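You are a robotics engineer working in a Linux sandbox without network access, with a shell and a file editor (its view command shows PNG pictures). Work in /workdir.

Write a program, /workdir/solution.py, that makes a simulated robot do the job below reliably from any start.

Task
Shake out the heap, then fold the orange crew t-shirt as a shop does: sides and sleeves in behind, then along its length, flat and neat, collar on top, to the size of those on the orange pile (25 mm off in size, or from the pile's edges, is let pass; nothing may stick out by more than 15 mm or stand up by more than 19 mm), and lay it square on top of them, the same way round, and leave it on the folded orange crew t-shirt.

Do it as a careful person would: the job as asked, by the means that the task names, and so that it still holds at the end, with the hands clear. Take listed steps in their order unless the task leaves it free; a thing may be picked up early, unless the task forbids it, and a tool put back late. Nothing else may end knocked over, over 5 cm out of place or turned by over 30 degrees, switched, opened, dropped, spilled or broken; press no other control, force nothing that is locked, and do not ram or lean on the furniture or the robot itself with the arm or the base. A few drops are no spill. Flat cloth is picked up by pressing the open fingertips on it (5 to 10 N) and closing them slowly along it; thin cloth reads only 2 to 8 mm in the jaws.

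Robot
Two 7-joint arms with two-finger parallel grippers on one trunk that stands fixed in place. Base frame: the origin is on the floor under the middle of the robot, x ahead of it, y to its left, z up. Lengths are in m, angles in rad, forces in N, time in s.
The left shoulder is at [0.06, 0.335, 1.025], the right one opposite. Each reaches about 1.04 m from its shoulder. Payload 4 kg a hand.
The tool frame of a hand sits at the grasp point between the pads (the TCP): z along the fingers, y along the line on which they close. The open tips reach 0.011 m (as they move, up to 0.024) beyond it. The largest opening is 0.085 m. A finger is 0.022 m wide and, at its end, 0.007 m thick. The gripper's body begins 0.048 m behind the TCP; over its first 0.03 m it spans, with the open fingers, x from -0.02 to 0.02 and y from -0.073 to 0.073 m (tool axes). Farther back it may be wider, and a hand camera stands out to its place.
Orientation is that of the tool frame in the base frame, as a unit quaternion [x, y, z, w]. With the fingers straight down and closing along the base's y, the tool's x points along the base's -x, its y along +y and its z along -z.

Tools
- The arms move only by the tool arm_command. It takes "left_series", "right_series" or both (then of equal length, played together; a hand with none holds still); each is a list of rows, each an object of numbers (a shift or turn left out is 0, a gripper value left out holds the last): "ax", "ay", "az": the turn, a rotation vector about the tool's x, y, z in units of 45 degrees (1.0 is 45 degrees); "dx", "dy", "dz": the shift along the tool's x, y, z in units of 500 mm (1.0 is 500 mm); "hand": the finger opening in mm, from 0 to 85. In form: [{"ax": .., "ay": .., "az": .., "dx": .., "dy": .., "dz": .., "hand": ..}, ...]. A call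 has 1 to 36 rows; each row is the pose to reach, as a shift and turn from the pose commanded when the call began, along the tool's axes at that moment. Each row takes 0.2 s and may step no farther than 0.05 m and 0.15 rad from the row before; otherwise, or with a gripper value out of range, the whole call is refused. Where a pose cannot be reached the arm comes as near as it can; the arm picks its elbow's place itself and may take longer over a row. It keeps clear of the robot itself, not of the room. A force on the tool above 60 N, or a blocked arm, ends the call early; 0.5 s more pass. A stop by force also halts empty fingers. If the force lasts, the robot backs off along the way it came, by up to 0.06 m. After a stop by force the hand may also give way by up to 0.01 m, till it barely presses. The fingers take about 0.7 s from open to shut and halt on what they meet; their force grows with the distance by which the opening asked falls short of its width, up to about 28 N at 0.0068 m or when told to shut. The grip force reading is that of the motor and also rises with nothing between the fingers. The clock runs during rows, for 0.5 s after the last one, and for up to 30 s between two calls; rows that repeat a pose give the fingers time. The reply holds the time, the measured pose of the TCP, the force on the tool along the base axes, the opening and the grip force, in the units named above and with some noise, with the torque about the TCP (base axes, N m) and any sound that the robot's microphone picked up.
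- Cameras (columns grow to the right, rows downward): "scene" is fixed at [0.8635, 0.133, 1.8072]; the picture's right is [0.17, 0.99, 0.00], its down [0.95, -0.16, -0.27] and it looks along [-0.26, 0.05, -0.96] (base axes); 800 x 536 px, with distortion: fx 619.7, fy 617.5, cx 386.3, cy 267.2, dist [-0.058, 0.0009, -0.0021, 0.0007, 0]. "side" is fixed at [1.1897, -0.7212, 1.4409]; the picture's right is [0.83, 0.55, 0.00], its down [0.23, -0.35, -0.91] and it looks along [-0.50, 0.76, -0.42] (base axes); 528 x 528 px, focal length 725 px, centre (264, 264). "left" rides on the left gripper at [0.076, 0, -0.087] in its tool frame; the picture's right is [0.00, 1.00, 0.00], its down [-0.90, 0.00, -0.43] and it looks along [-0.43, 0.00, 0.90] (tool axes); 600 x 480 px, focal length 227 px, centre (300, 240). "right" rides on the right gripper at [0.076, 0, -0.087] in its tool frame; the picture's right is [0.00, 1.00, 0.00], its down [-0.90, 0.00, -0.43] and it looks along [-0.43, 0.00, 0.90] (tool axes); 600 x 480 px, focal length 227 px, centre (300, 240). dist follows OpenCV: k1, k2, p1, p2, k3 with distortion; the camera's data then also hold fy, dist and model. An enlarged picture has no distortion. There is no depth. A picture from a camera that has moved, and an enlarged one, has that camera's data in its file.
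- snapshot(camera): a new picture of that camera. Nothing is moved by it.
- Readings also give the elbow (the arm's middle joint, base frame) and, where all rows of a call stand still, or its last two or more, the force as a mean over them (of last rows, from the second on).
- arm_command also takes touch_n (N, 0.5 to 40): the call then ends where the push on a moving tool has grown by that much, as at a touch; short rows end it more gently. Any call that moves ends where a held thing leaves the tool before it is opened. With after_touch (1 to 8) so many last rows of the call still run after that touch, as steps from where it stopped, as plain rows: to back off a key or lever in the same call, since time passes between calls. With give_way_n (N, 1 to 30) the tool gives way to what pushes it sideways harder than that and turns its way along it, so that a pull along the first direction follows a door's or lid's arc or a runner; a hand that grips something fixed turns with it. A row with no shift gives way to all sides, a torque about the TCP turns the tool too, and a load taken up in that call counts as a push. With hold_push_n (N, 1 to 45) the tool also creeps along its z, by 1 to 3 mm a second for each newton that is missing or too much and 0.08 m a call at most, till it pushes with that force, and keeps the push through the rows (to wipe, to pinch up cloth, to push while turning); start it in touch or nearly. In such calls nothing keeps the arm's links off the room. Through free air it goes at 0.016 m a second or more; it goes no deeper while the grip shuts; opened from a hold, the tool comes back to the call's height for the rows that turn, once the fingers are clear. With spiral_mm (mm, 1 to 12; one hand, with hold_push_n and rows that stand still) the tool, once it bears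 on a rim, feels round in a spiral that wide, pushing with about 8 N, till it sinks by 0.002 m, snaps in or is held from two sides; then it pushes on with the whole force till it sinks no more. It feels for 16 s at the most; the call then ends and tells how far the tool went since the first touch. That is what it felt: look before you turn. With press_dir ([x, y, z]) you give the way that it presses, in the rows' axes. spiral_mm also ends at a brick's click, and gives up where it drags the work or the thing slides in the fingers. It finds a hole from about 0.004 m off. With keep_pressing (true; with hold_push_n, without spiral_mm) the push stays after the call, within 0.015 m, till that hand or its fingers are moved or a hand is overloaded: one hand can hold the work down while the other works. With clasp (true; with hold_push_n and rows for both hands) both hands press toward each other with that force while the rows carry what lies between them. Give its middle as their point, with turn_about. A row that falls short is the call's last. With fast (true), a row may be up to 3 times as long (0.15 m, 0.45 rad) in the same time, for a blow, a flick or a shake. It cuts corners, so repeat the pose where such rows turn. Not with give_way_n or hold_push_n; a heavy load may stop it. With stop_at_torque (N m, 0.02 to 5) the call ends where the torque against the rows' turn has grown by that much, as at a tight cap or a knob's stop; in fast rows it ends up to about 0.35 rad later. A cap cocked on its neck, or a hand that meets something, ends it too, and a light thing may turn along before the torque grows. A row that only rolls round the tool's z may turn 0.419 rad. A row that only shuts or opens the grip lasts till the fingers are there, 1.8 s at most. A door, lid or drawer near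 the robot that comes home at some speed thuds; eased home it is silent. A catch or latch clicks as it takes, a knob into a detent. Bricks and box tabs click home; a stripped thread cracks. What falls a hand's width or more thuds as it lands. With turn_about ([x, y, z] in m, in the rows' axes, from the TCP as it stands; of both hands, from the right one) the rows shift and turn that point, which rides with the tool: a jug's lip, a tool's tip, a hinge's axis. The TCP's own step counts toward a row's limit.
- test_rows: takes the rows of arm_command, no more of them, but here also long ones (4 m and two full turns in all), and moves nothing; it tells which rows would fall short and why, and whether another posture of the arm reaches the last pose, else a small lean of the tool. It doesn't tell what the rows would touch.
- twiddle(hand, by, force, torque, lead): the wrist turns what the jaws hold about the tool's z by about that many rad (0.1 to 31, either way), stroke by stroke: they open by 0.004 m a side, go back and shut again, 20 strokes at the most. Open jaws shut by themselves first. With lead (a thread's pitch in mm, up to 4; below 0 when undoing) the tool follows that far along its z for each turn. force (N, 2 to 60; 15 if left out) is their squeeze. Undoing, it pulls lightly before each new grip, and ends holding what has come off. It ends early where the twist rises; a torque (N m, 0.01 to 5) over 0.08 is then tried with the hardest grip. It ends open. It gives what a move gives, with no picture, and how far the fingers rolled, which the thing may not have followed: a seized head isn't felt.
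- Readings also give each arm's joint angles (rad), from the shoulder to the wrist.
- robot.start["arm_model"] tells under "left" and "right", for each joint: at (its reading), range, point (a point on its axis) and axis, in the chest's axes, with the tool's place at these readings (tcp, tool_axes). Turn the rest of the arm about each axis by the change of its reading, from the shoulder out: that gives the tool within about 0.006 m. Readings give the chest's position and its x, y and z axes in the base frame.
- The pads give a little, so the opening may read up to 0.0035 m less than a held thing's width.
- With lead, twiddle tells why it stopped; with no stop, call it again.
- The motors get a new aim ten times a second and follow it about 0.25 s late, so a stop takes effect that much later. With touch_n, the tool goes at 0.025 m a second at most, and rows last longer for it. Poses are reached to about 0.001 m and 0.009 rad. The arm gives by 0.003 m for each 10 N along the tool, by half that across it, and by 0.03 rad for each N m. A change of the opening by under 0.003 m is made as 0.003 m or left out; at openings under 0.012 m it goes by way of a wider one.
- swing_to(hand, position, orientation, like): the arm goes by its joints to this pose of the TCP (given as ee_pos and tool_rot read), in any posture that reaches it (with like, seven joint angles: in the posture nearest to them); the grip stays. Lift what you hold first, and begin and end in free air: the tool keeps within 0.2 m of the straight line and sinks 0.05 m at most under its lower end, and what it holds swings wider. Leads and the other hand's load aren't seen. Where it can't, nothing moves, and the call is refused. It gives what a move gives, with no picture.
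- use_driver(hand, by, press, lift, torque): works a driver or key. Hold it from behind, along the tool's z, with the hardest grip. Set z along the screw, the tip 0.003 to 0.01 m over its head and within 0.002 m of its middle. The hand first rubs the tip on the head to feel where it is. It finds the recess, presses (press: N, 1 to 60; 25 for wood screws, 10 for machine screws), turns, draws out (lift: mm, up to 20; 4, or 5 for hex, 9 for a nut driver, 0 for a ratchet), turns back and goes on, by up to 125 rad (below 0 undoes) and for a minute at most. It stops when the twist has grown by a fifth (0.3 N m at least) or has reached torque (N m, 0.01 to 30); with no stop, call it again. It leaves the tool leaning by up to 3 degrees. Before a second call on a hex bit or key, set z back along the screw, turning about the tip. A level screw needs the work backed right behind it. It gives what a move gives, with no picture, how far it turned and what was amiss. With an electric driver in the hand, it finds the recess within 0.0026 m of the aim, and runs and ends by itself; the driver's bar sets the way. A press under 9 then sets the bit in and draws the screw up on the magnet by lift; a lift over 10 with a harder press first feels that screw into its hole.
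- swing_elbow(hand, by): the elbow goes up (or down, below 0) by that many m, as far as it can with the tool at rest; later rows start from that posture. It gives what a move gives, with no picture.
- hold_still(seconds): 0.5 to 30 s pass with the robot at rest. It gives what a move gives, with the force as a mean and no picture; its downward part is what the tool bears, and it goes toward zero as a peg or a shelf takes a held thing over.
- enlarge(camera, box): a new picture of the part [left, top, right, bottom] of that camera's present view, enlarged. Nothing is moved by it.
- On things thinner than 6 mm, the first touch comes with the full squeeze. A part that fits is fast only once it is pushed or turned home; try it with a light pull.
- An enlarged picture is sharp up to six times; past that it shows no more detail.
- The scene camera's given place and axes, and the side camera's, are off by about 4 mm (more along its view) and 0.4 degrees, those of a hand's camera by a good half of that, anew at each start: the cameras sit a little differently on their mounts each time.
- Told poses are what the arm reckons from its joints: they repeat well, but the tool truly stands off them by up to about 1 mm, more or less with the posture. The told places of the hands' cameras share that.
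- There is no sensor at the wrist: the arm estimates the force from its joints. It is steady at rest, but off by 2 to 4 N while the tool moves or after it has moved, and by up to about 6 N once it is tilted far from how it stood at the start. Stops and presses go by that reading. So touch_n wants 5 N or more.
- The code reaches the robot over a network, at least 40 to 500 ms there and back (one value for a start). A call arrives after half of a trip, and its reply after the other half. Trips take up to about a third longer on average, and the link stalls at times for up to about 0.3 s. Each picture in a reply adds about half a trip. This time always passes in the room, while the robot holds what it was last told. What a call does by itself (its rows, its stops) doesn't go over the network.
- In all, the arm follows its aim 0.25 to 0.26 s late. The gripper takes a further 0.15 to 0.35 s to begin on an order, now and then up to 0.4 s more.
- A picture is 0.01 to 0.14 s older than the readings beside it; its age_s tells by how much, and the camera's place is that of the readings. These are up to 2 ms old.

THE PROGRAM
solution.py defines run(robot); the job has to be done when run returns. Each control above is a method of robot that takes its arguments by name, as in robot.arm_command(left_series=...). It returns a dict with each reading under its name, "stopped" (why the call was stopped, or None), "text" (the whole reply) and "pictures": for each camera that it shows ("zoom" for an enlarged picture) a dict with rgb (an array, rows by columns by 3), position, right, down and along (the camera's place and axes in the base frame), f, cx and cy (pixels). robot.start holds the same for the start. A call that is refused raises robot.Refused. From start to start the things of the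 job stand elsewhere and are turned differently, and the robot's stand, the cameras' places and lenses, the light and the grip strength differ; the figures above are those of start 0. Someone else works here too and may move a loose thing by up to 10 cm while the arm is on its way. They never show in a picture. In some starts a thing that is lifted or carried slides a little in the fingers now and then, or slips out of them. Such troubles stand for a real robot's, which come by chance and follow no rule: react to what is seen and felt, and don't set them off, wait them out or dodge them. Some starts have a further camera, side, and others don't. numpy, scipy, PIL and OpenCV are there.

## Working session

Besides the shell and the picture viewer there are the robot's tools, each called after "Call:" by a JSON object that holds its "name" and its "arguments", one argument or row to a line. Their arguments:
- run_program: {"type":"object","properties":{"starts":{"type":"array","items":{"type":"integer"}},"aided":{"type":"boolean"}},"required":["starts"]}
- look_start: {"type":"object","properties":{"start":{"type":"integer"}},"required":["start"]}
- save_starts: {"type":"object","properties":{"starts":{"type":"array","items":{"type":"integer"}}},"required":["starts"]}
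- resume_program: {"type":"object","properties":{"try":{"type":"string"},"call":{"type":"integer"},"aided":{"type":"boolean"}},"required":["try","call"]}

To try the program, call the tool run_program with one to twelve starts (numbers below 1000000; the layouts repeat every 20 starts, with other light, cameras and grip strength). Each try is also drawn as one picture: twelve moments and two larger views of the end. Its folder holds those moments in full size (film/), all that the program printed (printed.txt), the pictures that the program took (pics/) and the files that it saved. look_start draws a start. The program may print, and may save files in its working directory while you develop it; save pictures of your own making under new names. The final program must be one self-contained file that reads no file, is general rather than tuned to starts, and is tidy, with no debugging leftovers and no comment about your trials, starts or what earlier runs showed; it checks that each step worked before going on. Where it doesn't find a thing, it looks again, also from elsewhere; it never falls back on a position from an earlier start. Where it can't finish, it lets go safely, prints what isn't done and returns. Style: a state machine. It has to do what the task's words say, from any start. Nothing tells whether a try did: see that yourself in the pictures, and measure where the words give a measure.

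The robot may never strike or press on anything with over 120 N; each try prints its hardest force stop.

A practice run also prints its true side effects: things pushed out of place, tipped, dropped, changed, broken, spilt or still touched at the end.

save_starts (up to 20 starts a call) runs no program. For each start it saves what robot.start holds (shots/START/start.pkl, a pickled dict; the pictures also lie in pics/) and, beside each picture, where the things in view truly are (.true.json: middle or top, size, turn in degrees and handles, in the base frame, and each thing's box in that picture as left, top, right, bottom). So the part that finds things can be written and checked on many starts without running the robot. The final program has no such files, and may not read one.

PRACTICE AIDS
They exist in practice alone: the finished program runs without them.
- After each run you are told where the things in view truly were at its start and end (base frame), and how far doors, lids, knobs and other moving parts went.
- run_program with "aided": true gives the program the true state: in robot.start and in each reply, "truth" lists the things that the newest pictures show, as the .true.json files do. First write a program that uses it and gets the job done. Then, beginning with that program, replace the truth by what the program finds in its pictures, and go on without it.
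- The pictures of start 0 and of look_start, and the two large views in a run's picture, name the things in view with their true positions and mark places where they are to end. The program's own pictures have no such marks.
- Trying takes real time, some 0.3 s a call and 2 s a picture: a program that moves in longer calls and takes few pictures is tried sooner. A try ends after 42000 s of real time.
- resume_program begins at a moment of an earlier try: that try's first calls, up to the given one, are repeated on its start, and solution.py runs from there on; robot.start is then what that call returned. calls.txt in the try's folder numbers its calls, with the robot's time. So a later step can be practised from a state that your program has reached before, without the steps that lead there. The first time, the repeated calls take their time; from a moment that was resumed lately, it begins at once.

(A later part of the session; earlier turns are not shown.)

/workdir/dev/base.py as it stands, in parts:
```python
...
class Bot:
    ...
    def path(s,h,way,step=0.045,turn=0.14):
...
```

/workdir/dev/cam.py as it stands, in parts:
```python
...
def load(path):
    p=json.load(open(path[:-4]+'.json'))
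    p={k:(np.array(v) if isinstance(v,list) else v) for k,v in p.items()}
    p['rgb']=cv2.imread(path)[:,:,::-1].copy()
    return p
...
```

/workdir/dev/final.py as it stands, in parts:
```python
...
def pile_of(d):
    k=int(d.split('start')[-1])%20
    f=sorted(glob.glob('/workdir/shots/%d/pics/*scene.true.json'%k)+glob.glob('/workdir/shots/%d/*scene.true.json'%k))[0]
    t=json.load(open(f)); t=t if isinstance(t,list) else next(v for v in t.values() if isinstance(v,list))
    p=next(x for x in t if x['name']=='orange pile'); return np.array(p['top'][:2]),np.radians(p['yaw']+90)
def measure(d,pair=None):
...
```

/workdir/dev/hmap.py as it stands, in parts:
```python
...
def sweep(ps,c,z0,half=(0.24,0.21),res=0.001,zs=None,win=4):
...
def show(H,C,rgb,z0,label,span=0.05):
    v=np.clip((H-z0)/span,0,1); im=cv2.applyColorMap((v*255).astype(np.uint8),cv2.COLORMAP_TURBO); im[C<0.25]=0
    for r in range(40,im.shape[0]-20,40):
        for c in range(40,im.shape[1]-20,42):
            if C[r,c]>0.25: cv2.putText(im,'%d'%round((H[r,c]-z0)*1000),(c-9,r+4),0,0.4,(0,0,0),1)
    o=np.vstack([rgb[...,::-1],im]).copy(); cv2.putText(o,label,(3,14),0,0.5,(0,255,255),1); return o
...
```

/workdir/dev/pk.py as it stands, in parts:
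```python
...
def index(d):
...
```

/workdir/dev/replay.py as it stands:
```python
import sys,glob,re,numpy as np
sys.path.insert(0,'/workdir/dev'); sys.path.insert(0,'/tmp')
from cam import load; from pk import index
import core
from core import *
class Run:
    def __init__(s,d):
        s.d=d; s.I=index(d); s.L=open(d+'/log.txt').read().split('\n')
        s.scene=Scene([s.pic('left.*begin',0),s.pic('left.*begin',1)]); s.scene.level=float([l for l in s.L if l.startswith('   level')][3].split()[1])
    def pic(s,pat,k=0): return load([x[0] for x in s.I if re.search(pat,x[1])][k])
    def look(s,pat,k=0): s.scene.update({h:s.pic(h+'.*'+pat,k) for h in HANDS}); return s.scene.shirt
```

```bash
cd /workdir; ls runs | tail -30
```

```text
010_start1128
010_start1149
010_start1172
010_start1195
010_start1216
010_start1238
011_start2000
011_start2024
011_start2056
011_start2067
011_start2088
011_start2113
011_start2129
011_start2154
011_start2175
011_start2182
011_start2210
011_start2237
012_start3001
012_start3023
012_start3045
012_start3060
012_start3075
012_start3086
012_start3111
012_start3127
012_start3152
012_start3178
012_start3199
012_start3202
```

```bash
cd /workdir && for s in 3152 3127; do echo ==== $s; grep -n '^== \|survey\|^VAR' runs/012_start$s/log.txt | cut -c1-170 | head -40; done
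```

```text
==== 3152
1:VAR 12 (0.013, 0.023, 'slip')
2:== STATE begin
19:== measured level 0.741 edge 0.398 lane -0.088 pile [0.701, 0.399] -4.2 0.363 0.301 top 0.78 want 0.375 0.298
20:== STATE survey
21:   survey area 0.039 print False hem None
22:== STATE pick
38:== STATE trail
64:== STATE span
81:== STATE hang_by_sleeves
122:== STATE survey
123:   survey area 0.262 print False hem ([0.939, -0.14], -0.011, False, 0.523)
124:== STATE spread
151:== TROUBLE spread no cloth in the left hand
154:== STATE recover
158:== STATE trail
184:== STATE span
201:== STATE hang_by_sleeves
249:== STATE survey
250:   survey area 0.273 print True hem None
251:== STATE pick
267:== STATE trail
293:== STATE span
310:== STATE hang_by_sleeves
323:== STATE pick
339:== STATE trail
365:== STATE span
382:== STATE hang_by_sleeves
423:== STATE survey
424:   survey area 0.264 print False hem ([0.954, -0.119], -0.007, False, 0.516)
425:== STATE spread
464:== STATE survey
465:   survey area 0.322 print True hem ([1.034, -0.082], -0.011, True, 0.664)
466:== STATE pick
508:== TROUBLE pick a hand did not get to its place
511:== STATE recover
521:== STATE survey
522:   survey area 0.322 print True hem ([1.033, -0.082], -0.009, True, 0.666)
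523:== STATE pick
565:== TROUBLE pick a hand did not get to its place
568:== STATE recover
==== 3127
1:VAR 7 (0.027, 0.019, 'again')
2:== STATE begin
19:== measured level 0.737 edge 0.404 lane -0.111 pile [0.704, 0.415] 8.8 0.366 0.3 top 0.782 want 0.375 0.296
20:== STATE survey
21:   survey area 0.044 print False hem None
22:== STATE pick
38:== STATE trail
64:== STATE span
81:== STATE hang_by_sleeves
122:== STATE survey
123:   survey area 0.244 print False hem ([0.946, -0.123], 0.104, False, 0.512)
124:== STATE spread
163:== STATE survey
164:   survey area 0.322 print False hem ([1.039, -0.115], 0.039, True, 0.684)
165:== STATE fold_sides
219:== TROUBLE fold_sides the shirt is not as wide as the pile
222:== STATE recover
228:== STATE survey
229:   survey area 0.173 print False hem None
230:== STATE pick
246:== STATE trail
272:== STATE span
296:== STATE hang_by_sleeves
306:== STATE pick
322:== STATE trail
348:== STATE span
365:== STATE hang_by_sleeves
405:== STATE survey
406:   survey area 0.213 print True hem None
407:== STATE pick
449:== TROUBLE pick a hand did not get to its place
452:== STATE recover
463:== STATE survey
464:   survey area 0.213 print True hem None
465:== STATE pick
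507:== TROUBLE pick a hand did not get to its place
510:== STATE recover
523:== STATE survey
524:   survey area 0.213 print True hem None
525:== STATE pick
```

```bash
cd /workdir && for s in 3178 3045 3111; do echo ==== $s; grep -n '^== \|survey\|^VAR' runs/012_start$s/log.txt | cut -c1-140 | sed 's/== STATE //' | tr '\n' ';' | cut -c1-3500; echo; done
```

```text
==== 3178
1:VAR 18 (0.027, 0.019, 'far');2:begin;19:== measured level 0.741 edge 0.402 lane -0.14 pile [0.633, 0.393] 12.7 0.365 0.298 top 0.784 want 0.375 0.299;20:survey;21:   survey area 0.04 print False hem None;22:pick;38:trail;49:== TROUBLE trail a corner lies out of the left hand's reach;52:recover;56:trail;67:== TROUBLE trail a corner lies out of the left hand's reach;70:recover;74:trail;85:== TROUBLE trail a corner lies out of the left hand's reach;88:recover;92:trail;106:== TROUBLE trail a corner lies out of the left hand's reach;109:recover;118:survey;119:   survey area 0.056 print False hem None;120:pick;136:trail;162:span;186:hang_by_sleeves;196:pick;212:trail;238:span;262:hang_by_sleeves;275:pick;291:trail;317:span;341:hang_by_sleeves;382:survey;383:   survey area 0.236 print True hem None;384:pick;385:== TROUBLE pick a corner lies out of the right hand's reach;388:recover;394:survey;395:   survey area 0.236 print True hem None;396:pick;397:== TROUBLE pick a corner lies out of the right hand's reach;400:recover;406:survey;407:   survey area 0.236 print True hem None;408:pick;409:== TROUBLE pick a corner lies out of the right hand's reach;412:recover;418:survey;419:   survey area 0.236 print True hem None;420:pick;421:== TROUBLE pick a corner lies out of the right hand's reach;424:recover;430:survey;431:   survey area 0.236 print True hem None;432:pick;433:== TROUBLE pick a corner lies out of the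 right hand's reach;436:recover;442:survey;443:   survey area 0.236 print True hem None;444:pick;445:== TROUBLE pick a corner lies out of the right hand's reach;448:recover;454:survey;455:   survey area 0.236 print True hem None;456:pick;457:== TROUBLE pick a corner lies out of the right hand's reach;460:recover;466:survey;467:   survey area 0.236 print True hem None;468:pick;469:== TROUBLE pick a corner lies out of the right hand's reach;472:give_up;

==== 3045
1:VAR 5 (0.013, 0.023, 'again');2:begin;19:== measured level 0.743 edge 0.398 lane -0.128 pile [0.712, 0.389] 6.2 0.364 0.296 top 0.787 want 0.374 0.295;20:survey;21:   survey area 0.044 print False hem None;22:pick;38:trail;64:span;81:hang_by_sleeves;122:survey;123:   survey area 0.258 print False hem ([0.939, -0.121], 0.017, False, 0.516);124:spread;163:survey;164:   survey area 0.321 print False hem ([1.03, -0.123], 0.015, True, 0.679);165:fold_sides;219:fold_length;255:carry;281:== landing level 0.739 edge 0.398 lane -0.116 pile [0.718, 0.395] 5.4 0.362 0.29 top 0.783 want 0.374 0.295;299:inspect;311:take_off;334:trail;360:span;384:hang_by_sleeves;397:pick;413:trail;439:span;463:hang_by_sleeves;473:pick;489:trail;515:span;539:hang_by_sleeves;552:pick;568:trail;594:span;611:hang_by_sleeves;621:pick;637:trail;

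==== 3111
1:VAR 11 (0.027, 0.019, '');2:begin;19:== measured level 0.737 edge 0.4 lane -0.125 pile [0.652, 0.417] 16.4 0.362 0.292 top 0.781 want 0.374 0.297;20:survey;21:   survey area 0.045 print False hem None;22:pick;38:trail;64:span;81:hang_by_sleeves;122:survey;123:   survey area 0.261 print False hem ([0.943, -0.131], 0.007, False, 0.52);124:spread;163:survey;164:   survey area 0.32 print False hem ([1.03, -0.12], 0.053, True, 0.684);165:fold_sides;219:== TROUBLE fold_sides the shirt is not as wide as the pile;222:recover;228:survey;229:   survey area 0.175 print False hem None;230:pick;246:trail;272:span;289:hang_by_sleeves;299:pick;315:trail;341:span;358:hang_by_sleeves;406:survey;407:   survey area 0.279 print True hem ([0.648, 0.202], 1.578, False, 0.65);408:spread;454:survey;455:   survey area 0.259 print True hem ([1.034, -0.105], 0.037, False, 0.63);456:spread;498:survey;499:   survey area 0.267 print True hem ([1.036, -0.114], 0.073, False, 0.644);500:spread;546:survey;547:   survey area 0.269 print True hem ([1.032, -0.118], 0.047, True, 0.656);548:pick;564:trail;590:span;607:hang_by_sleeves;
```

```bash
cd /workdir && sed -n 466,510p runs/012_start3152/log.txt | grep -v '^     K' | cut -c1-260 | head -24; echo; sed -n 407,420p runs/012_start3127/log.txt | grep -v '^     K' | cut -c1-260
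```

```text
== STATE pick
   spot right [0.472, 0.205] deeper 0.0 open 0.045 goal  key dist [0.757, 0.555, 0.026, 0.556, 0.29]
#159 pick/grasp/grasp[6] t 354.1 wall 11504 L [0.489, 0.136, 1.288] 85.3 0.0 [0.0, -1.0, -1.0] R [0.479, 0.043, 1.026] 45.2 0.1 [-2.9, 0.0, 0.5]
     ! right hand out of reach, approached as far as the arm can: row 4 (row 4: the arm would meet the other arm; short by 0.043 m and 0.07 rad)
     J [0.7, 0.3, 0.3, 0.7, 0.1, 1.8, -0.4] [0.7, 0.5, -0.1, 1.2, 0.1, 1.3, -0.3]
#160 pick/grasp/grasp[2] t 355.7 wall 11509 L [0.489, 0.135, 1.288] 85.3 0.2 [0.0, -0.6, -0.6] R [0.478, 0.042, 1.028] 45.2 0.1 [-2.5, 0.3, 0.4]
     ! right hand out of reach, approached as far as the arm can: row 1 (row 1: the arm would meet the other arm; short by 0.12 m and 0.192 rad)
     J [0.7, 0.3, 0.3, 0.7, 0.1, 1.8, -0.4] [0.7, 0.5, -0.1, 1.2, 0.1, 1.3, -0.3]
#161 pick/grasp/grasp[2] t 356.6 wall 11511 L [0.489, 0.135, 1.288] 85.3 0.2 [-0.1, -0.7, -0.6] R [0.477, 0.044, 1.028] 45.2 0.0 [-2.8, 0.5, 0.5]
     ! right hand out of reach, approached as far as the arm can: row 1 (row 1: the arm would meet the other arm; short by 0.12 m and 0.192 rad)
     J [0.7, 0.3, 0.3, 0.7, 0.1, 1.8, -0.4] [0.7, 0.5, -0.1, 1.2, 0.1, 1.3, -0.3]
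#162 pick/grasp/grasp[2] t 357.4 wall 11514 L [0.489, 0.135, 1.288] 85.3 0.0 [-0.2, -0.6, -0.6] R [0.477, 0.043, 1.028] 45.2 0.0 [-2.8, 0.5, 0.4]
     ! right hand out of reach, approached as far as the arm can: row 1 (row 1: the arm would meet the other arm; short by 0.12 m and 0.192 rad)
     J [0.7, 0.3, 0.3, 0.7, 0.1, 1.8, -0.4] [0.7, 0.5, -0.1, 1.2, 0.1, 1.3, -0.3]
#163 pick/grasp/grasp[2] t 358.2 wall 11516 L [0.489, 0.135, 1.288] 85.3 0.0 [-0.1, -0.6, -0.6] R [0.477, 0.043, 1.028] 45.2 0.1 [-2.7, 0.5, 0.4]
     ! right hand out of reach, approached as far as the arm can: row 1 (row 1: the arm would meet the other arm; short by 0.12 m and 0.192 rad)
     J [0.7, 0.3, 0.3, 0.7, 0.1, 1.8, -0.4] [0.7, 0.5, -0.1, 1.2, 0.1, 1.3, -0.3]
#164 pick/grasp/grasp[2] t 359.0 wall 11518 L [0.489, 0.135, 1.288] 85.3 0.0 [-0.1, -0.6, -0.6] R [0.477, 0.043, 1.028] 45.2 0.0 [-2.8, 0.4, 0.5]
     ! right hand out of reach, approached as far as the arm can: row 1 (row 1: the arm would meet the other arm; short by 0.12 m and 0.192 rad)
     J [0.7, 0.3, 0.3, 0.7, 0.1, 1.8, -0.4] [0.7, 0.5, -0.1, 1.2, 0.1, 1.3, -0.3]
#165 pick/grasp/grasp[2] t 359.9 wall 11520 L [0.489, 0.135, 1.288] 85.3 0.0 [-0.1, -0.6, -0.6] R [0.477, 0.043, 1.028] 45.2 0.0 [-2.9, 0.5, 0.5]
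     ! right hand out of reach, approached as far as the arm can: row 1 (row 1: the arm would meet the other arm; short by 0.12 m and 0.192 rad)
     J [0.7, 0.3, 0.3, 0.7, 0.1, 1.8, -0.4] [0.7, 0.5, -0.1, 1.2, 0.1, 1.3, -0.3]
#166 pick/grasp/grasp[2] t 360.7 wall 11523 L [0.489, 0.135, 1.288] 85.3 0.1 [-0.1, -0.6, -0.6] R [0.477, 0.044, 1.028] 45.2 0.1 [-2.8, 0.4, 0.5]

== STATE pick
   spot right [0.476, 0.237] deeper 0.0 open 0.045 goal  key dist [0.031, 0.389, 0.733, 0.48, 0.642]
#143 pick/grasp/grasp[6] t 323.6 wall 10640 L [0.493, 0.139, 1.288] 84.8 0.0 [0.2, -1.3, -1.9] R [0.484, 0.045, 1.044] 44.9 0.0 [1.2, -0.2, 0.0]
     ! right hand out of reach, approached as far as the arm can: row 4 (row 4: the arm would meet the other arm; short by 0.067 m and 0.105 rad)
     J [0.6, 0.3, 0.2, 0.7, 0.1, 1.8, -0.4] [0.6, 0.5, -0.4, 1.1, 0.3, 1.4, -0.4]
#144 pick/grasp/grasp[2] t 324.5 wall 10644 L [0.493, 0.138, 1.288] 84.8 0.1 [-0.3, -1.5, -1.5] R [0.484, 0.045, 1.045] 44.9 0.1 [1.8, -0.3, 0.1]
     ! right hand out of reach, approached as far as the arm can: row 1 (row 1: the arm would meet the other arm; short by 0.137 m and 0.227 rad)
     J [0.6, 0.3, 0.2, 0.7, 0.1, 1.8, -0.4] [0.6, 0.5, -0.4, 1.1, 0.3, 1.4, -0.4]
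#145 pick/grasp/grasp[2] t 326.2 wall 10650 L [0.493, 0.138, 1.288] 84.8 0.1 [-0.3, -1.5, -1.4] R [0.483, 0.046, 1.045] 44.9 0.1 [1.5, -1.5, 0.1]
     ! right hand out of reach, approached as far as the arm can: row 1 (row 1: the arm would meet the other arm; short by 0.137 m and 0.227 rad)
     J [0.6, 0.3, 0.2, 0.7, 0.1, 1.8, -0.4] [0.6, 0.5, -0.4, 1.1, 0.3, 1.4, -0.4]
```

```bash
cd /workdir && python3 dev/tv.py view/a.png 6 'runs/012_start3045' 0.35,1.25,-0.6,0.7,0.004 0.745 '(left|right).*(look|hang_by_sleeves/look)@*' && python3 - <<'E'
import sys; sys.path.insert(0,'dev')
from pk import index
for i,(f,l) in enumerate(index('runs/012_start3045')): print(f.split('/')[-1][:-4],l[9:70],end=' | ')
E
```

```text
005_left left call 3 begin/begin/picture | 007_left left call 5 begin/begin/picture | 009_left left call 7 begin/begin/look/picture | 010_right right call 8 begin/begin/look/picture | 013_right right call 10 pick/grasp/grasp/picture | 023_left left call 17 trail/look/picture | 025_left left call 19 trail/grasp/grasp/picture | 039_left left call 29 hang_by_sleeves/look/picture | 042_left left call 31 hang_by_sleeves/grasp/grasp/picture | 055_left left call 41 hang_by_sleeves/look/picture | 056_right right call 42 hang_by_sleeves/look/picture | 059_left left call 44 spread/grasp/grasp/picture | 060_right right call 45 spread/grasp/grasp/picture | 073_left left call 55 spread/look/picture | 074_right right call 56 spread/look/picture | 077_left left call 58 fold_side/grasp/grasp/picture | 078_right right call 59 fold_side/grasp/grasp/picture | 085_left left call 65 fold_side/fold_side/look/picture | 086_right right call 66 fold_side/fold_side/look/picture | 089_right right call 68 fold_side/grasp/grasp/picture | 090_left left call 69 fold_side/grasp/grasp/picture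 | 097_left left call 75 fold_side/fold_side/look/picture | 098_right right call 76 fold_side/fold_side/look/picture | 099_zoom ight call 77 fold_sides/fold_side | 101_left left call 79 fold_length/grasp/grasp/picture | 102_right right call 80 fold_length/grasp/grasp/picture | 107_left left call 84 fold_length/fold_length/grasp | 108_right right call 85 fold_length/fold_length/grasp | 114_left left call 90 fold_length/fold_length/look/picture | 115_right right call 91 fold_length/fold_length/look/picture | 116_zoom ight call 92 fold_length | 118_zoom eft call 94 carry/<genexpr>/over_pile | 121_left left call 96 carry/grasp/grasp/picture | 122_right right call 97 carry/grasp/grasp/picture | 127_side side call 102 carry | 130_side side call 104 carry/lay_on_pile/lay_on_pile/through | 132_side side call 106 carry/lay_on_pile/lay_on_pile/through | 138_zoom eft call 111 faults/view_pile_top/view_pile_top/over_pile | 140_zoom eft call 113 faults/view_pile_top/view_pile_top/over_pile | 141_side side call 114 inspect | 143_zoom eft call 116 take_off/view_pile_top/view_pile_top/over_pile | 145_zoom eft call 118 take_off/view_pile_top/view_pile_top/over_pile | 151_side side call 123 take_off | 156_right right call 127 trail/look/picture | 158_right right call 129 trail/grasp/grasp/picture | 173_left left call 142 hang_by_sleeves/look/picture | 175_left left call 144 hang_by_sleeves/look/picture | 176_right right call 145 hang_by_sleeves/look/picture | 178_right right call 147 pick/grasp/grasp/picture | 186_left left call 154 trail/look/picture | 188_left left call 156 trail/grasp/grasp/picture | 202_left left call 168 hang_by_sleeves/look/picture | 204_left left call 170 hang_by_sleeves/look/picture | 205_right right call 171 hang_by_sleeves/look/picture | 207_right right call 173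 pick/grasp/grasp/picture | 215_left left call 180 trail/look/picture | 217_left left call 182 trail/grasp/grasp/picture | 230_left left call 194 hang_by_sleeves/look/picture | 234_left left call 197 hang_by_sleeves/look/picture | 235_right right call 198 hang_by_sleeves/look/picture | 237_right right call 200 pick/grasp/grasp/picture | 245_left left call 207 trail/look/picture | 247_left left call 209 trail/grasp/grasp/picture | 258_left left call 219 hang_by_sleeves/look/picture | 260_left left call 221 hang_by_sleeves/look/picture | 261_right right call 222 hang_by_sleeves/look/picture | 263_right right call 224 pick/grasp/grasp/picture | 271_left left call 231 trail/look/picture | 273_left left call 233 trail/grasp/grasp/picture | 276_scene scene call 236 | 277_side side call 237 | 278_left left call 238 | 279_right right call 239 | 
```

```bash
cd /workdir && python3 dev/tv.py view/a.png 5 'runs/012_start3045' 0.35,1.25,-0.6,0.7,0.004 0.745 'trail/look@*' 'hang_by_sleeves/look@*'; grep -n 'key dist\|^== STATE\|pull_taut' runs/012_start3045/log.txt | sed -n '/take_off/,$p' | cut -c1-175 | sed 's/deeper.*goal//; s/ t .*wall [0-9]*//' | head -70
```

```text
311:== STATE take_off
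334:== STATE trail
345:   spot right [0.618, 0.015]   key dist [0.115, 0.236, 0.308, 0.261, 0.291]
360:== STATE span
364:#134 span/pull_taut[30] L [0.62, 0.193, 1.399] 1.6 21.5 [-1.3, -1.1, 1.8] R [0.622, -0.526, 1.399] 3.2 21.8 [2.2, 3.5, 1.7]
368:#135 span/pull_taut[1] L [0.62, 0.187, 1.4] 1.6 21.8 [-0.4, -1.1, 0.8] R [0.621, -0.519, 1.399] 3.2 22.0 [1.4, 2.3, 0.1]
371:#136 span/pull_taut[13] L [0.619, 0.213, 1.399] 1.6 22.2 [-0.8, -6.5, 0.0] R [0.623, -0.547, 1.399] 3.2 21.5 [2.1, 7.1, 0.4]
375:#137 span/pull_taut[1] L [0.62, 0.206, 1.401] 1.6 21.8 [-0.1, -2.4, -0.4] R [0.622, -0.54, 1.399] 3.2 21.9 [2.1, 5.8, 1.1]
384:== STATE hang_by_sleeves
397:== STATE pick
398:   spot right [0.704, -0.233]   key dist [0.278, 0.138, 0.263, 0.07, 0.273]
413:== STATE trail
424:   spot left [0.631, -0.147]   key dist [0.504, 0.472, 0.124, 0.121, 0.018]
439:== STATE span
443:#161 span/pull_taut[22] L [0.62, 0.184, 1.399] 3.5 21.7 [-0.9, -1.6, 0.3] R [0.62, -0.538, 1.4] 4.3 6.4 [1.1, 1.2, 1.9]
447:#162 span/pull_taut[1] L [0.619, 0.177, 1.4] 3.5 21.6 [-0.9, 0.5, 0.1] R [0.62, -0.531, 1.398] 4.1 5.7 [2.6, 1.1, 3.6]
450:#163 span/pull_taut[13] L [0.618, 0.201, 1.4] 3.5 21.9 [-0.4, -4.6, -0.2] R [0.621, -0.554, 1.4] 3.5 21.4 [1.1, 5.8, 2.2]
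454:#164 span/pull_taut[1] L [0.62, 0.194, 1.4] 3.5 22.0 [-1.2, -2.8, -0.4] R [0.62, -0.548, 1.4] 3.5 22.1 [1.4, 2.9, 2.6]
463:== STATE hang_by_sleeves
473:== STATE pick
474:   spot right [0.759, -0.349]   key dist [0.174, 0.265, 0.261, 0.438, 0.575]
489:== STATE trail
500:   spot left [0.713, -0.195]   key dist [0.458, 0.477, 0.114, 0.048, 0.07]
515:== STATE span
519:#187 span/pull_taut[24] L [0.617, 0.179, 1.398] 1.9 22.2 [-1.1, -1.3, 1.1] R [0.62, -0.53, 1.4] 3.5 22.0 [2.2, 2.0, 1.1]
523:#188 span/pull_taut[1] L [0.617, 0.172, 1.399] 1.9 21.7 [-0.7, 0.0, 0.9] R [0.62, -0.523, 1.4] 3.5 21.4 [1.0, 1.2, 1.4]
526:#189 span/pull_taut[14] L [0.617, 0.188, 1.399] 1.9 21.5 [-0.5, -4.2, 0.0] R [0.62, -0.542, 1.401] 3.5 21.3 [1.5, 4.8, 1.9]
530:#190 span/pull_taut[1] L [0.617, 0.183, 1.399] 1.9 21.5 [-0.3, -2.1, 0.0] R [0.62, -0.535, 1.4] 3.5 21.4 [0.6, 4.0, 2.2]
539:== STATE hang_by_sleeves
552:== STATE pick
553:   spot right [0.796, -0.343]   key dist [0.275, 0.176, 0.327, 0.374, 0.58]
568:== STATE trail
579:   spot left [0.685, -0.191]   key dist [0.452, 0.445, 0.072, 0.068, 0.019]
594:== STATE span
598:#214 span/pull_taut[24] L [0.618, 0.198, 1.398] 1.9 21.3 [-1.3, -1.4, 0.7] R [0.62, -0.551, 1.4] 3.5 21.7 [1.7, 1.6, 2.0]
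602:#215 span/pull_taut[1] L [0.618, 0.191, 1.398] 1.9 21.8 [-1.1, 1.2, 2.0] R [0.62, -0.544, 1.4] 3.5 21.8 [0.5, 0.2, 1.4]
611:== STATE hang_by_sleeves
621:== STATE pick
622:   spot right [0.783, -0.354]   key dist [0.178, 0.271, 0.356, 0.458, 0.63]
637:== STATE trail
648:   spot left [0.654, -0.155]   key dist [0.464, 0.479, 0.055, 0.211, 0.082]
```

View /workdir/view/a.png

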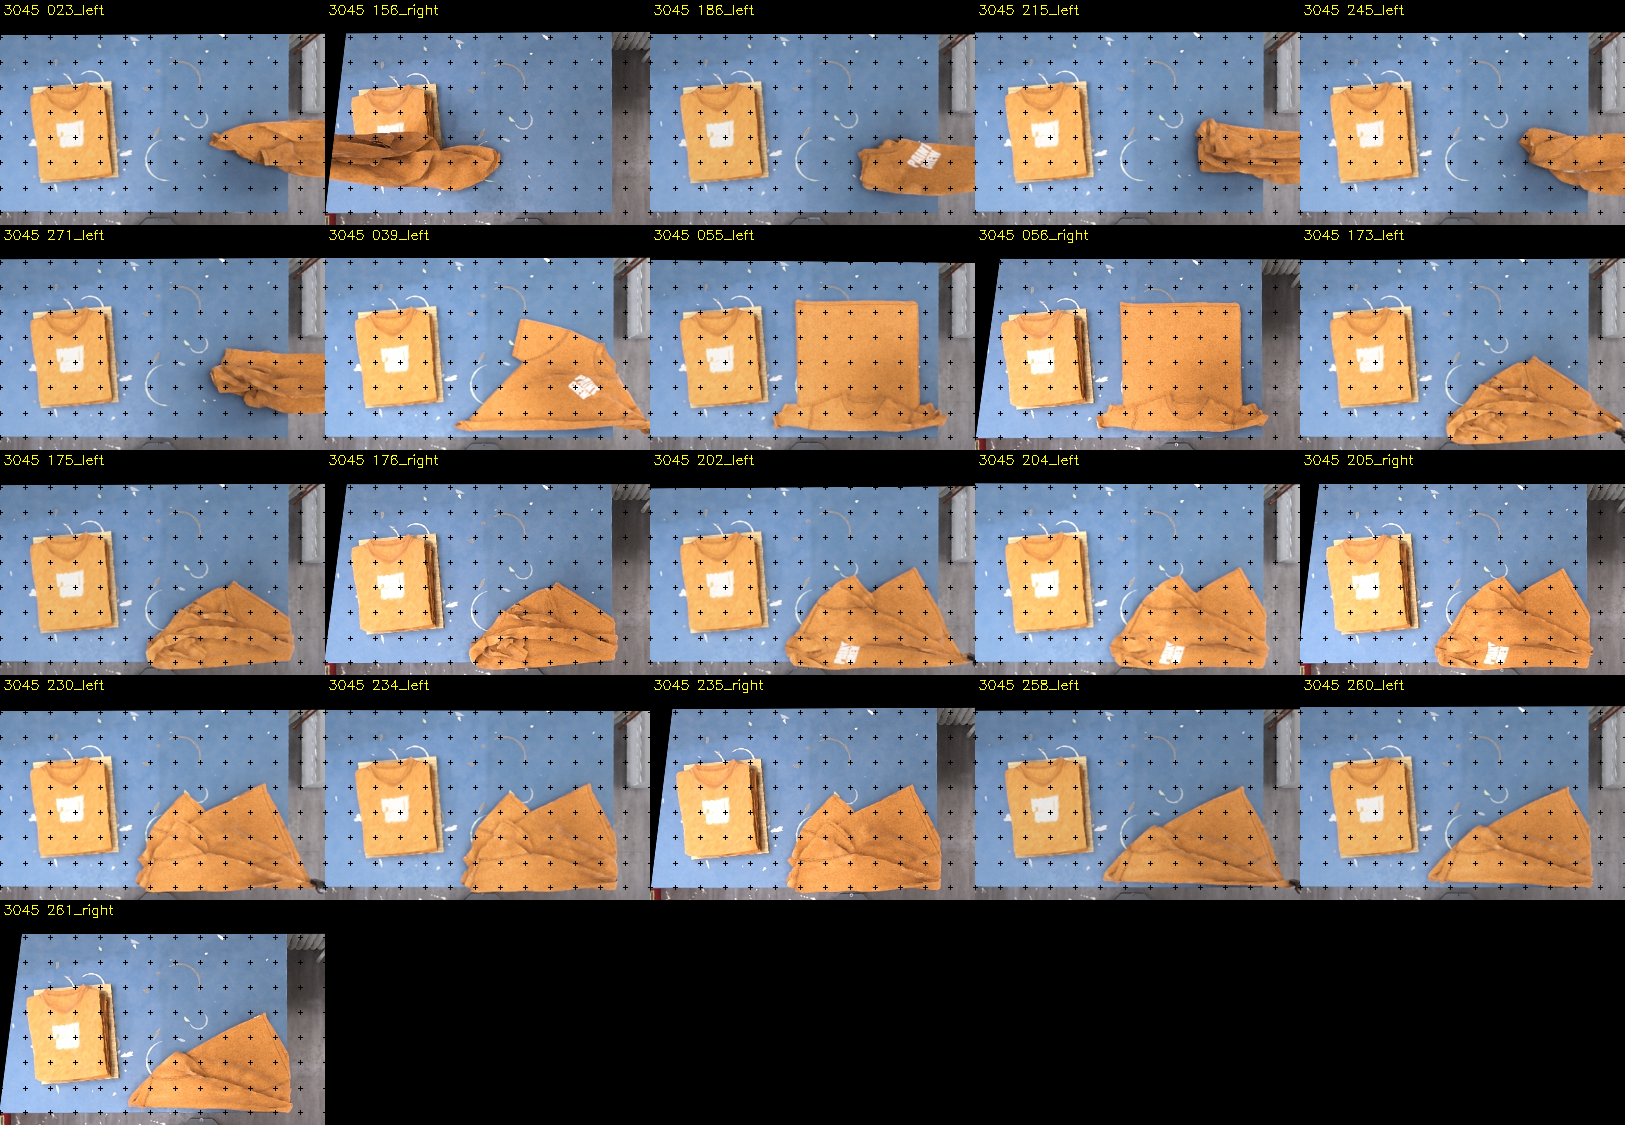

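```bash
cd /workdir && cat dev/hmap.py dev/final.py dev/ktrace.py dev/insp.py; for s in 3001 3023 3075 3202 3045 3060 3086 3111 3127; do echo == $s; grep 'after side right\|packet\|TOP\|^VAR' runs/012_start$s/log.txt | head -4 | cut -c1-200; done
```

```text
"""height map from a zoom pair by plane sweep"""
import sys,glob,re,cv2,numpy as np
sys.path.insert(0,'/workdir/dev'); from cam import *; from pk import index
def sweep(ps,c,z0,half=(0.24,0.21),res=0.001,zs=None,win=4):
    xs=np.arange(c[0]+half[0],c[0]-half[0],-res); ys=np.arange(c[1]+half[1],c[1]-half[1],-res); X,Y=np.meshgrid(xs,ys,indexing='ij')
    zs=np.arange(z0-0.012,z0+0.075,0.001) if zs is None else zs
    G=[]
    for p in ps:
        g=p['rgb'].astype(np.float32); g=g[...,1]+g[...,2]*0.7+g[...,0]*0.3; g=cv2.GaussianBlur(g,(0,0),0.8)-cv2.GaussianBlur(g,(0,0),5); G.append(g)
    S=[]; bl=lambda a:cv2.GaussianBlur(a,(0,0),win)
    for z in zs:
        P=np.stack([X,Y,np.full_like(X,z)],-1); a,b=[cv2.remap(g,*project(p,P).astype(np.float32).transpose(2,0,1).copy(),cv2.INTER_LINEAR) for p,g in zip(ps,G)]
        S.append(bl(bl(a*b)/np.sqrt(bl(a*a)*bl(b*b)+1e-3)))
    S=np.array(S); H=zs[S.argmax(0)]; C=S.max(0)
    P=np.stack([X,Y,H],-1); rgb=cv2.remap(ps[0]['rgb'],*project(ps[0],P).astype(np.float32).transpose(2,0,1).copy(),cv2.INTER_LINEAR)
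    return H,C,rgb
def show(H,C,rgb,z0,label,span=0.05):
    v=np.clip((H-z0)/span,0,1); im=cv2.applyColorMap((v*255).astype(np.uint8),cv2.COLORMAP_TURBO); im[C<0.25]=0
    for r in range(40,im.shape[0]-20,40):
        for c in range(40,im.shape[1]-20,42):
            if C[r,c]>0.25: cv2.putText(im,'%d'%round((H[r,c]-z0)*1000),(c-9,r+4),0,0.4,(0,0,0),1)
    o=np.vstack([rgb[...,::-1],im]).copy(); cv2.putText(o,label,(3,14),0,0.5,(0,255,255),1); return o
if __name__=='__main__':
    out,pat,k=sys.argv[1],sys.argv[2],int(sys.argv[3]); ims=[]
    for d in [x for g in sys.argv[4].split(',') for x in sorted(glob.glob(g))]:
        m=[x[0] for x in index(d) if re.search(pat,x[1])][2*k:2*k+2]
        if len(m)<2: continue
        ps=[load(f) for f in m]; c=(ps[0]['position']+ps[1]['position'])/2; z0=0.786 if c[1]>0.25 else 0.74
        ims.append(show(*sweep(ps,c,z0),z0,d.split('start')[-1]))
    cv2.imwrite(out,np.hstack([i[:960,:420] for i in ims]))
"""final.py out RUNGLOBS : end state in the pile's true frame; outline from both final zooms"""
import sys,glob,re,cv2,numpy as np,json,os
sys.path.insert(0,'/workdir/dev'); from cam import *; from hmap import sweep
def pile_of(d):
    k=int(d.split('start')[-1])%20
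    f=sorted(glob.glob('/workdir/shots/%d/pics/*scene.true.json'%k)+glob.glob('/workdir/shots/%d/*scene.true.json'%k))[0]
    t=json.load(open(f)); t=t if isinstance(t,list) else next(v for v in t.values() if isinstance(v,list))
    p=next(x for x in t if x['name']=='orange pile'); return np.array(p['top'][:2]),np.radians(p['yaw']+90)
def measure(d,pair=None):
    c,h=pile_of(d); al=np.array([np.cos(h),np.sin(h)]); ac=np.array([-al[1],al[0]])
    fs=pair or sorted(glob.glob(d+'/pics/*zoom.png'))[-2:]; ps=[load(f) for f in fs]
    A,B=np.meshgrid(np.arange(0.23,-0.23,-0.001),np.arange(0.2,-0.2,-0.001),indexing='ij'); XY=c+A[...,None]*al+B[...,None]*ac
    ims=[cv2.remap(p['rgb'],*project(p,np.dstack([XY,np.full_like(A,0.8)])).astype(np.float32).transpose(2,0,1).copy(),cv2.INTER_LINEAR) for p in ps]
    M=[]
    for im in ims:
        r,g,b=cv2.split(cv2.GaussianBlur(im.astype(np.float32),(0,0),1)); w=(r-b)/(r+b+1); w0=np.median(w[150:300,80:120]); hue=(g-b)/np.maximum(r-b,1); h0=np.median(hue[150:300,80:120])
        m=(w>0.55*w0)&(hue<h0+0.16); m=cv2.morphologyEx(m.astype(np.uint8),cv2.MORPH_OPEN,np.ones((5,5))); 
        from scipy import ndimage as nd
        l,n=nd.label(m); M.append(nd.binary_fill_holes(l==np.argmax(np.bincount(l.ravel())[1:])+1))
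    m=M[0]&M[1]; st=[0.13,0.08,0.03,-0.03,-0.08,-0.13,-0.165]
    rows=[int(round((0.23-s)*1000)) for s in st]; Ls=[B[r][m[r]].max() if m[r].any() else np.nan for r in rows]; Rs=[B[r][m[r]].min() if m[r].any() else np.nan for r in rows]
    cols=[200-int(s*1000) for s in (0.11,0,-0.11)]; near=[A[:,k][m[:,k]].min() for k in cols]
    f=lambda v:' '.join('%4d'%round(x*1000) if np.isfinite(x) else '   -' for x in v)
    txt='%s L %s | R %s | near %s far %4d | size %3d x %3d'%(d.split('start')[-1],f(Ls),f(Rs),f(near),A[m].max()*1000,(B[m].max()-B[m].min())*1000,(A[m].max()-A[m].min())*1000)
    o=((ims[0].astype(int)+ims[1])//2).astype(np.uint8)[...,::-1].copy(); cv2.rectangle(o,(50,45),(350,415),(0,255,0),1); cv2.rectangle(o,(35,30),(365,430),(0,0,255),1); cv2.putText(o,d.split('start')[-1],(3,14),0,0.5,(0,255,255),1)
    return txt,o
if __name__=='__main__':
    ims=[]
    for d in [x for g in sys.argv[2].split(',') for x in sorted(glob.glob(g))]:
        try: t,o=measure(d)
        except Exception as e: print(d,repr(e)); continue
        print(t); ims.append(o)
    n=min(len(ims),4); ims+=[np.zeros_like(ims[0])]*(-len(ims)%n); cv2.imwrite(sys.argv[1],np.vstack([np.hstack(ims[i:i+n]) for i in range(0,len(ims),n)]))
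"""key points relative to the hands through the carry"""
import sys,glob,re,ast,numpy as np
for d in [x for g in sys.argv[1].split(',') for x in sorted(glob.glob(g))]:
    L=open(d+'/log.txt').read().split('\n'); on=False; print('==',d[-4:],[l for l in L if l.startswith('VAR')])
    for i,l in enumerate(L):
        if l.startswith('== STATE'): on=l.split()[-1] in sys.argv[2].split(',')
        if on and l.startswith('#') and re.search(sys.argv[3],l):
            m=re.search(r'L (\[.*?\]) ([\d.]+) .* R (\[.*?\]) ([\d.]+)',l); a,b=np.array(eval(m[1])),np.array(eval(m[3]))
            k=next(x for x in L[i:] if x.startswith('     K')); K=np.array(eval(k[7:k.rindex(']')+1]))
            o=(a+b)/2; ac=(a-b); ac[2]=0; ac/=np.linalg.norm(ac); al=np.array([ac[1],-ac[0],0])
            r=np.round(np.c_[(K-o)@al,(K-o)@ac,(K-o)[:,2]]*1000).astype(int)
            print('%-5s z%4d w%3d g%4.1f/%4.1f'%(l.split()[0],o[2]*1000,np.linalg.norm(a-b)*1000,float(m[2]),float(m[4])),' | '.join('%4d %4d %4d'%tuple(p) for p in r),k.split()[-1])
import sys,time; sys.path.insert(0,'/workdir/dev')
from replay import *
f=lambda v:' '.join('%4d'%round(x*1000) for x in np.ravel(v))
ims=[]
for d in sorted(glob.glob('/workdir/runs/'+sys.argv[1])):
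    r=Run(d); j=Job.__new__(Job); sc=j.scene=r.scene; j.length,j.width=sc.pile.length+0.012,sc.pile.width+0.007
    ok=sc.find_pile(r.pic('enlarge.*carry')); ps=[r.pic('enlarge.*inspect',k) for k in (0,1)]
    t=time.time(); res=sc.on_pile(ps); t=time.time()-t; j.view_pile_top=lambda:res; shape,pl,h=res
    fr=Frame(sc.pile_centre(),sc.pile.frame.heading); a=np.array(fr.of(shape.outline)); lw,cw=np.linspace(-0.42,0.3,30)*j.length,np.linspace(-0.38,0.38,20)*j.width
    print(d[-4:],ok,'want',f([j.length,j.width]),'pile',f(sc.pile[1:]),f([sc.pile_level]),'size',f(np.ptp(a,axis=1)),'lo',f(a.min(1)),'hi',f(a.max(1)),'bulge',f([bulge(lw,s) for s in shape.sides(fr,lw)]+[bulge(cw,s) for s in shape.ends(fr,cw)]),'h',f(np.percentile(h,[50,75,99,100])-sc.pile_level),'print %.4f'%(len(shape.print)*CELL**2),'%.1fs'%t,j.faults())
    v=View(ps[0],sc.pile_level+0.016); im=sample(ps[0],GRID,sc.pile_level+0.016)[...,::-1].copy(); im[tuple(cell_of(shape.outline).T)]=(0,255,0); c=cell_of(sc.pile_centre()); ims.append(im[c[0]-120:c[0]+120,c[1]-120:c[1]+120][::-1,::-1])
cv2.imwrite('/workdir/view/a.png',np.vstack([np.hstack(ims[:6]),np.hstack(ims[6:12])]))
== 3001
VAR 1 (0.013, 0.023, '')
   after side right [133, 133, 135, 137, 137, 137, 138, 134] [135, 135, 137, 139, 141, 144, 142, 136]
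   packet [0.364, -0.123] -1.7 0.347 0.274
   TOP size [0.375, 0.31] lo [-0.183, -0.143] hi [0.192, 0.167] h [0.03, 0.034, 0.048]
== 3023
VAR 3 (0.013, 0.023, '')
   after side right [138, 135, 134, 131, 126, 125, 122, 117] [130, 133, 136, 139, 144, 147, 150, 153]
   packet [0.364, -0.069] -0.3 0.367 0.274
   TOP size [0.389, 0.293] lo [-0.191, -0.144] hi [0.198, 0.149] h [0.027, 0.031, 0.039]
== 3075
VAR 15 (0.013, 0.023, '')
   after side right [134, 134, 135, 135, 133, 132, 130, 129] [138, 142, 145, 147, 149, 148, 148, 145]
   packet [0.356, -0.078] 1.5 0.347 0.288
   TOP size [0.39, 0.312] lo [-0.206, -0.146] hi [0.183, 0.166] h [0.03, 0.034, 0.046]
== 3202
VAR 2 (0.013, 0.023, 'centre')
   after side right [133, 133, 132, 136, 136, 134, 132, 129] [147, 150, 152, 152, 152, 150, 147, 145]
   packet [0.356, -0.153] 2.5 0.349 0.288
   TOP size [0.37, 0.305] lo [-0.193, -0.155] hi [0.177, 0.15] h [0.025, 0.031, 0.042]
== 3045
VAR 5 (0.013, 0.023, 'again')
   after side right [134, 131, 130, 132, 131, 132, 132, 129] [124, 127, 128, 132, 139, 142, 145, 147]
   packet [0.365, -0.121] -0.6 0.334 0.278
   TOP size [0.375, 0.293] lo [-0.19, -0.147] hi [0.185, 0.146] h [0.031, 0.037, 0.052]
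== 3060
VAR 0 (0.013, 0.023, '')
   after side right [131, 133, 133, 134, 136, 135, 133, 132] [139, 139, 140, 142, 142, 143, 139, 134]
   packet [0.356, -0.135] 1.8 0.347 0.274
   TOP size [0.367, 0.317] lo [-0.181, -0.149] hi [0.186, 0.168] h [0.024, 0.028, 0.045]
== 3086
VAR 6 (0.027, 0.019, '')
   after side right [142, 142, 139, 139, 136, 132, 129, 125] [136, 135, 135, 139, 140, 140, 137, 137]
   packet [0.358, -0.093] 0.3 0.365 0.28
   TOP size [0.381, 0.311] lo [-0.18, -0.149] hi [0.201, 0.162] h [0.03, 0.036, 0.096]
== 3111
VAR 11 (0.027, 0.019, '')
   after side right [143, 141, 138, 136, 132, 128, 120, 120] [127, 129, 131, 133, 135, 135, 135, 137]
== 3127
VAR 7 (0.027, 0.019, 'again')
   after side right [111, 112, 113, 112, 113, 116, 115, 114] [152, 153, 152, 150, 149, 148, 147, 144]
```

```bash
cd /workdir && cat > dev/fin2.py <<'E'
"""fin2.py out RUNGLOBS : first inspection: outline in the true pile frame and height map"""
import sys,glob,re,cv2,numpy as np
sys.path.insert(0,'/workdir/dev'); from cam import *; from pk import index
from final import measure,pile_of; from hmap import sweep,show
ims=[]
for d in [x for g in sys.argv[2].split(',') for x in sorted(glob.glob(g))]:
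    m=[x[0] for x in index(d) if re.search('enlarge.*(view_pile_top|inspect)',x[1])][:2]
    if len(m)<2: continue
    t,o=measure(d,m); print(t); ps=[load(f) for f in m]; c,_=pile_of(d)
    H,C,rgb=sweep(ps,c,0.786,half=(0.23,0.2)); ims.append(np.vstack([o,show(H,C,rgb,0.786,'')[-460:,:400]]))
n=min(len(ims),int(sys.argv[3]) if len(sys.argv)>3 else 4); ims+=[np.zeros_like(ims[0])]*(-len(ims)%n); cv2.imwrite(sys.argv[1],np.vstack([np.hstack(ims[i:i+n]) for i in range(0,len(ims),n)]))
E
python3 dev/fin2.py view/a.png 'runs/012_*'
```

```text
3001 L  166  169  158  147  143  137  137 | R -132 -135 -139 -139 -141 -140 -139 | near -180 -181 -174 far  190 | size 312 x 372
3023 L  151  149  149  142  139  139  138 | R -140 -137 -141 -135 -133 -133 -134 | near -192 -193 -189 far  195 | size 295 x 389
3045 L  143  145  141  138  135  133  135 | R -144 -146 -146 -147 -147 -143 -142 | near -181 -184 -184 far  184 | size 292 x 372
3060 L  152  153  166  144  140  135  134 | R -140 -147 -144 -141 -141 -136 -140 | near -174 -180 -178 far  183 | size 315 x 365
3075 L  148  161  156  146  140  135  133 | R -136 -136 -145 -144 -140 -139 -143 | near -208 -192 -188 far  178 | size 310 x 387
3086 L  158  158  148  142  138  133  128 | R -146 -147 -146 -143 -146 -146 -138 | near -173 -174 -172 far  199 | size 305 x 376
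3202 L  148  149  147  142  139  137  135 | R -148 -155 -153 -149 -149 -151 -150 | near -187 -191 -191 far  175 | size 304 x 370
```

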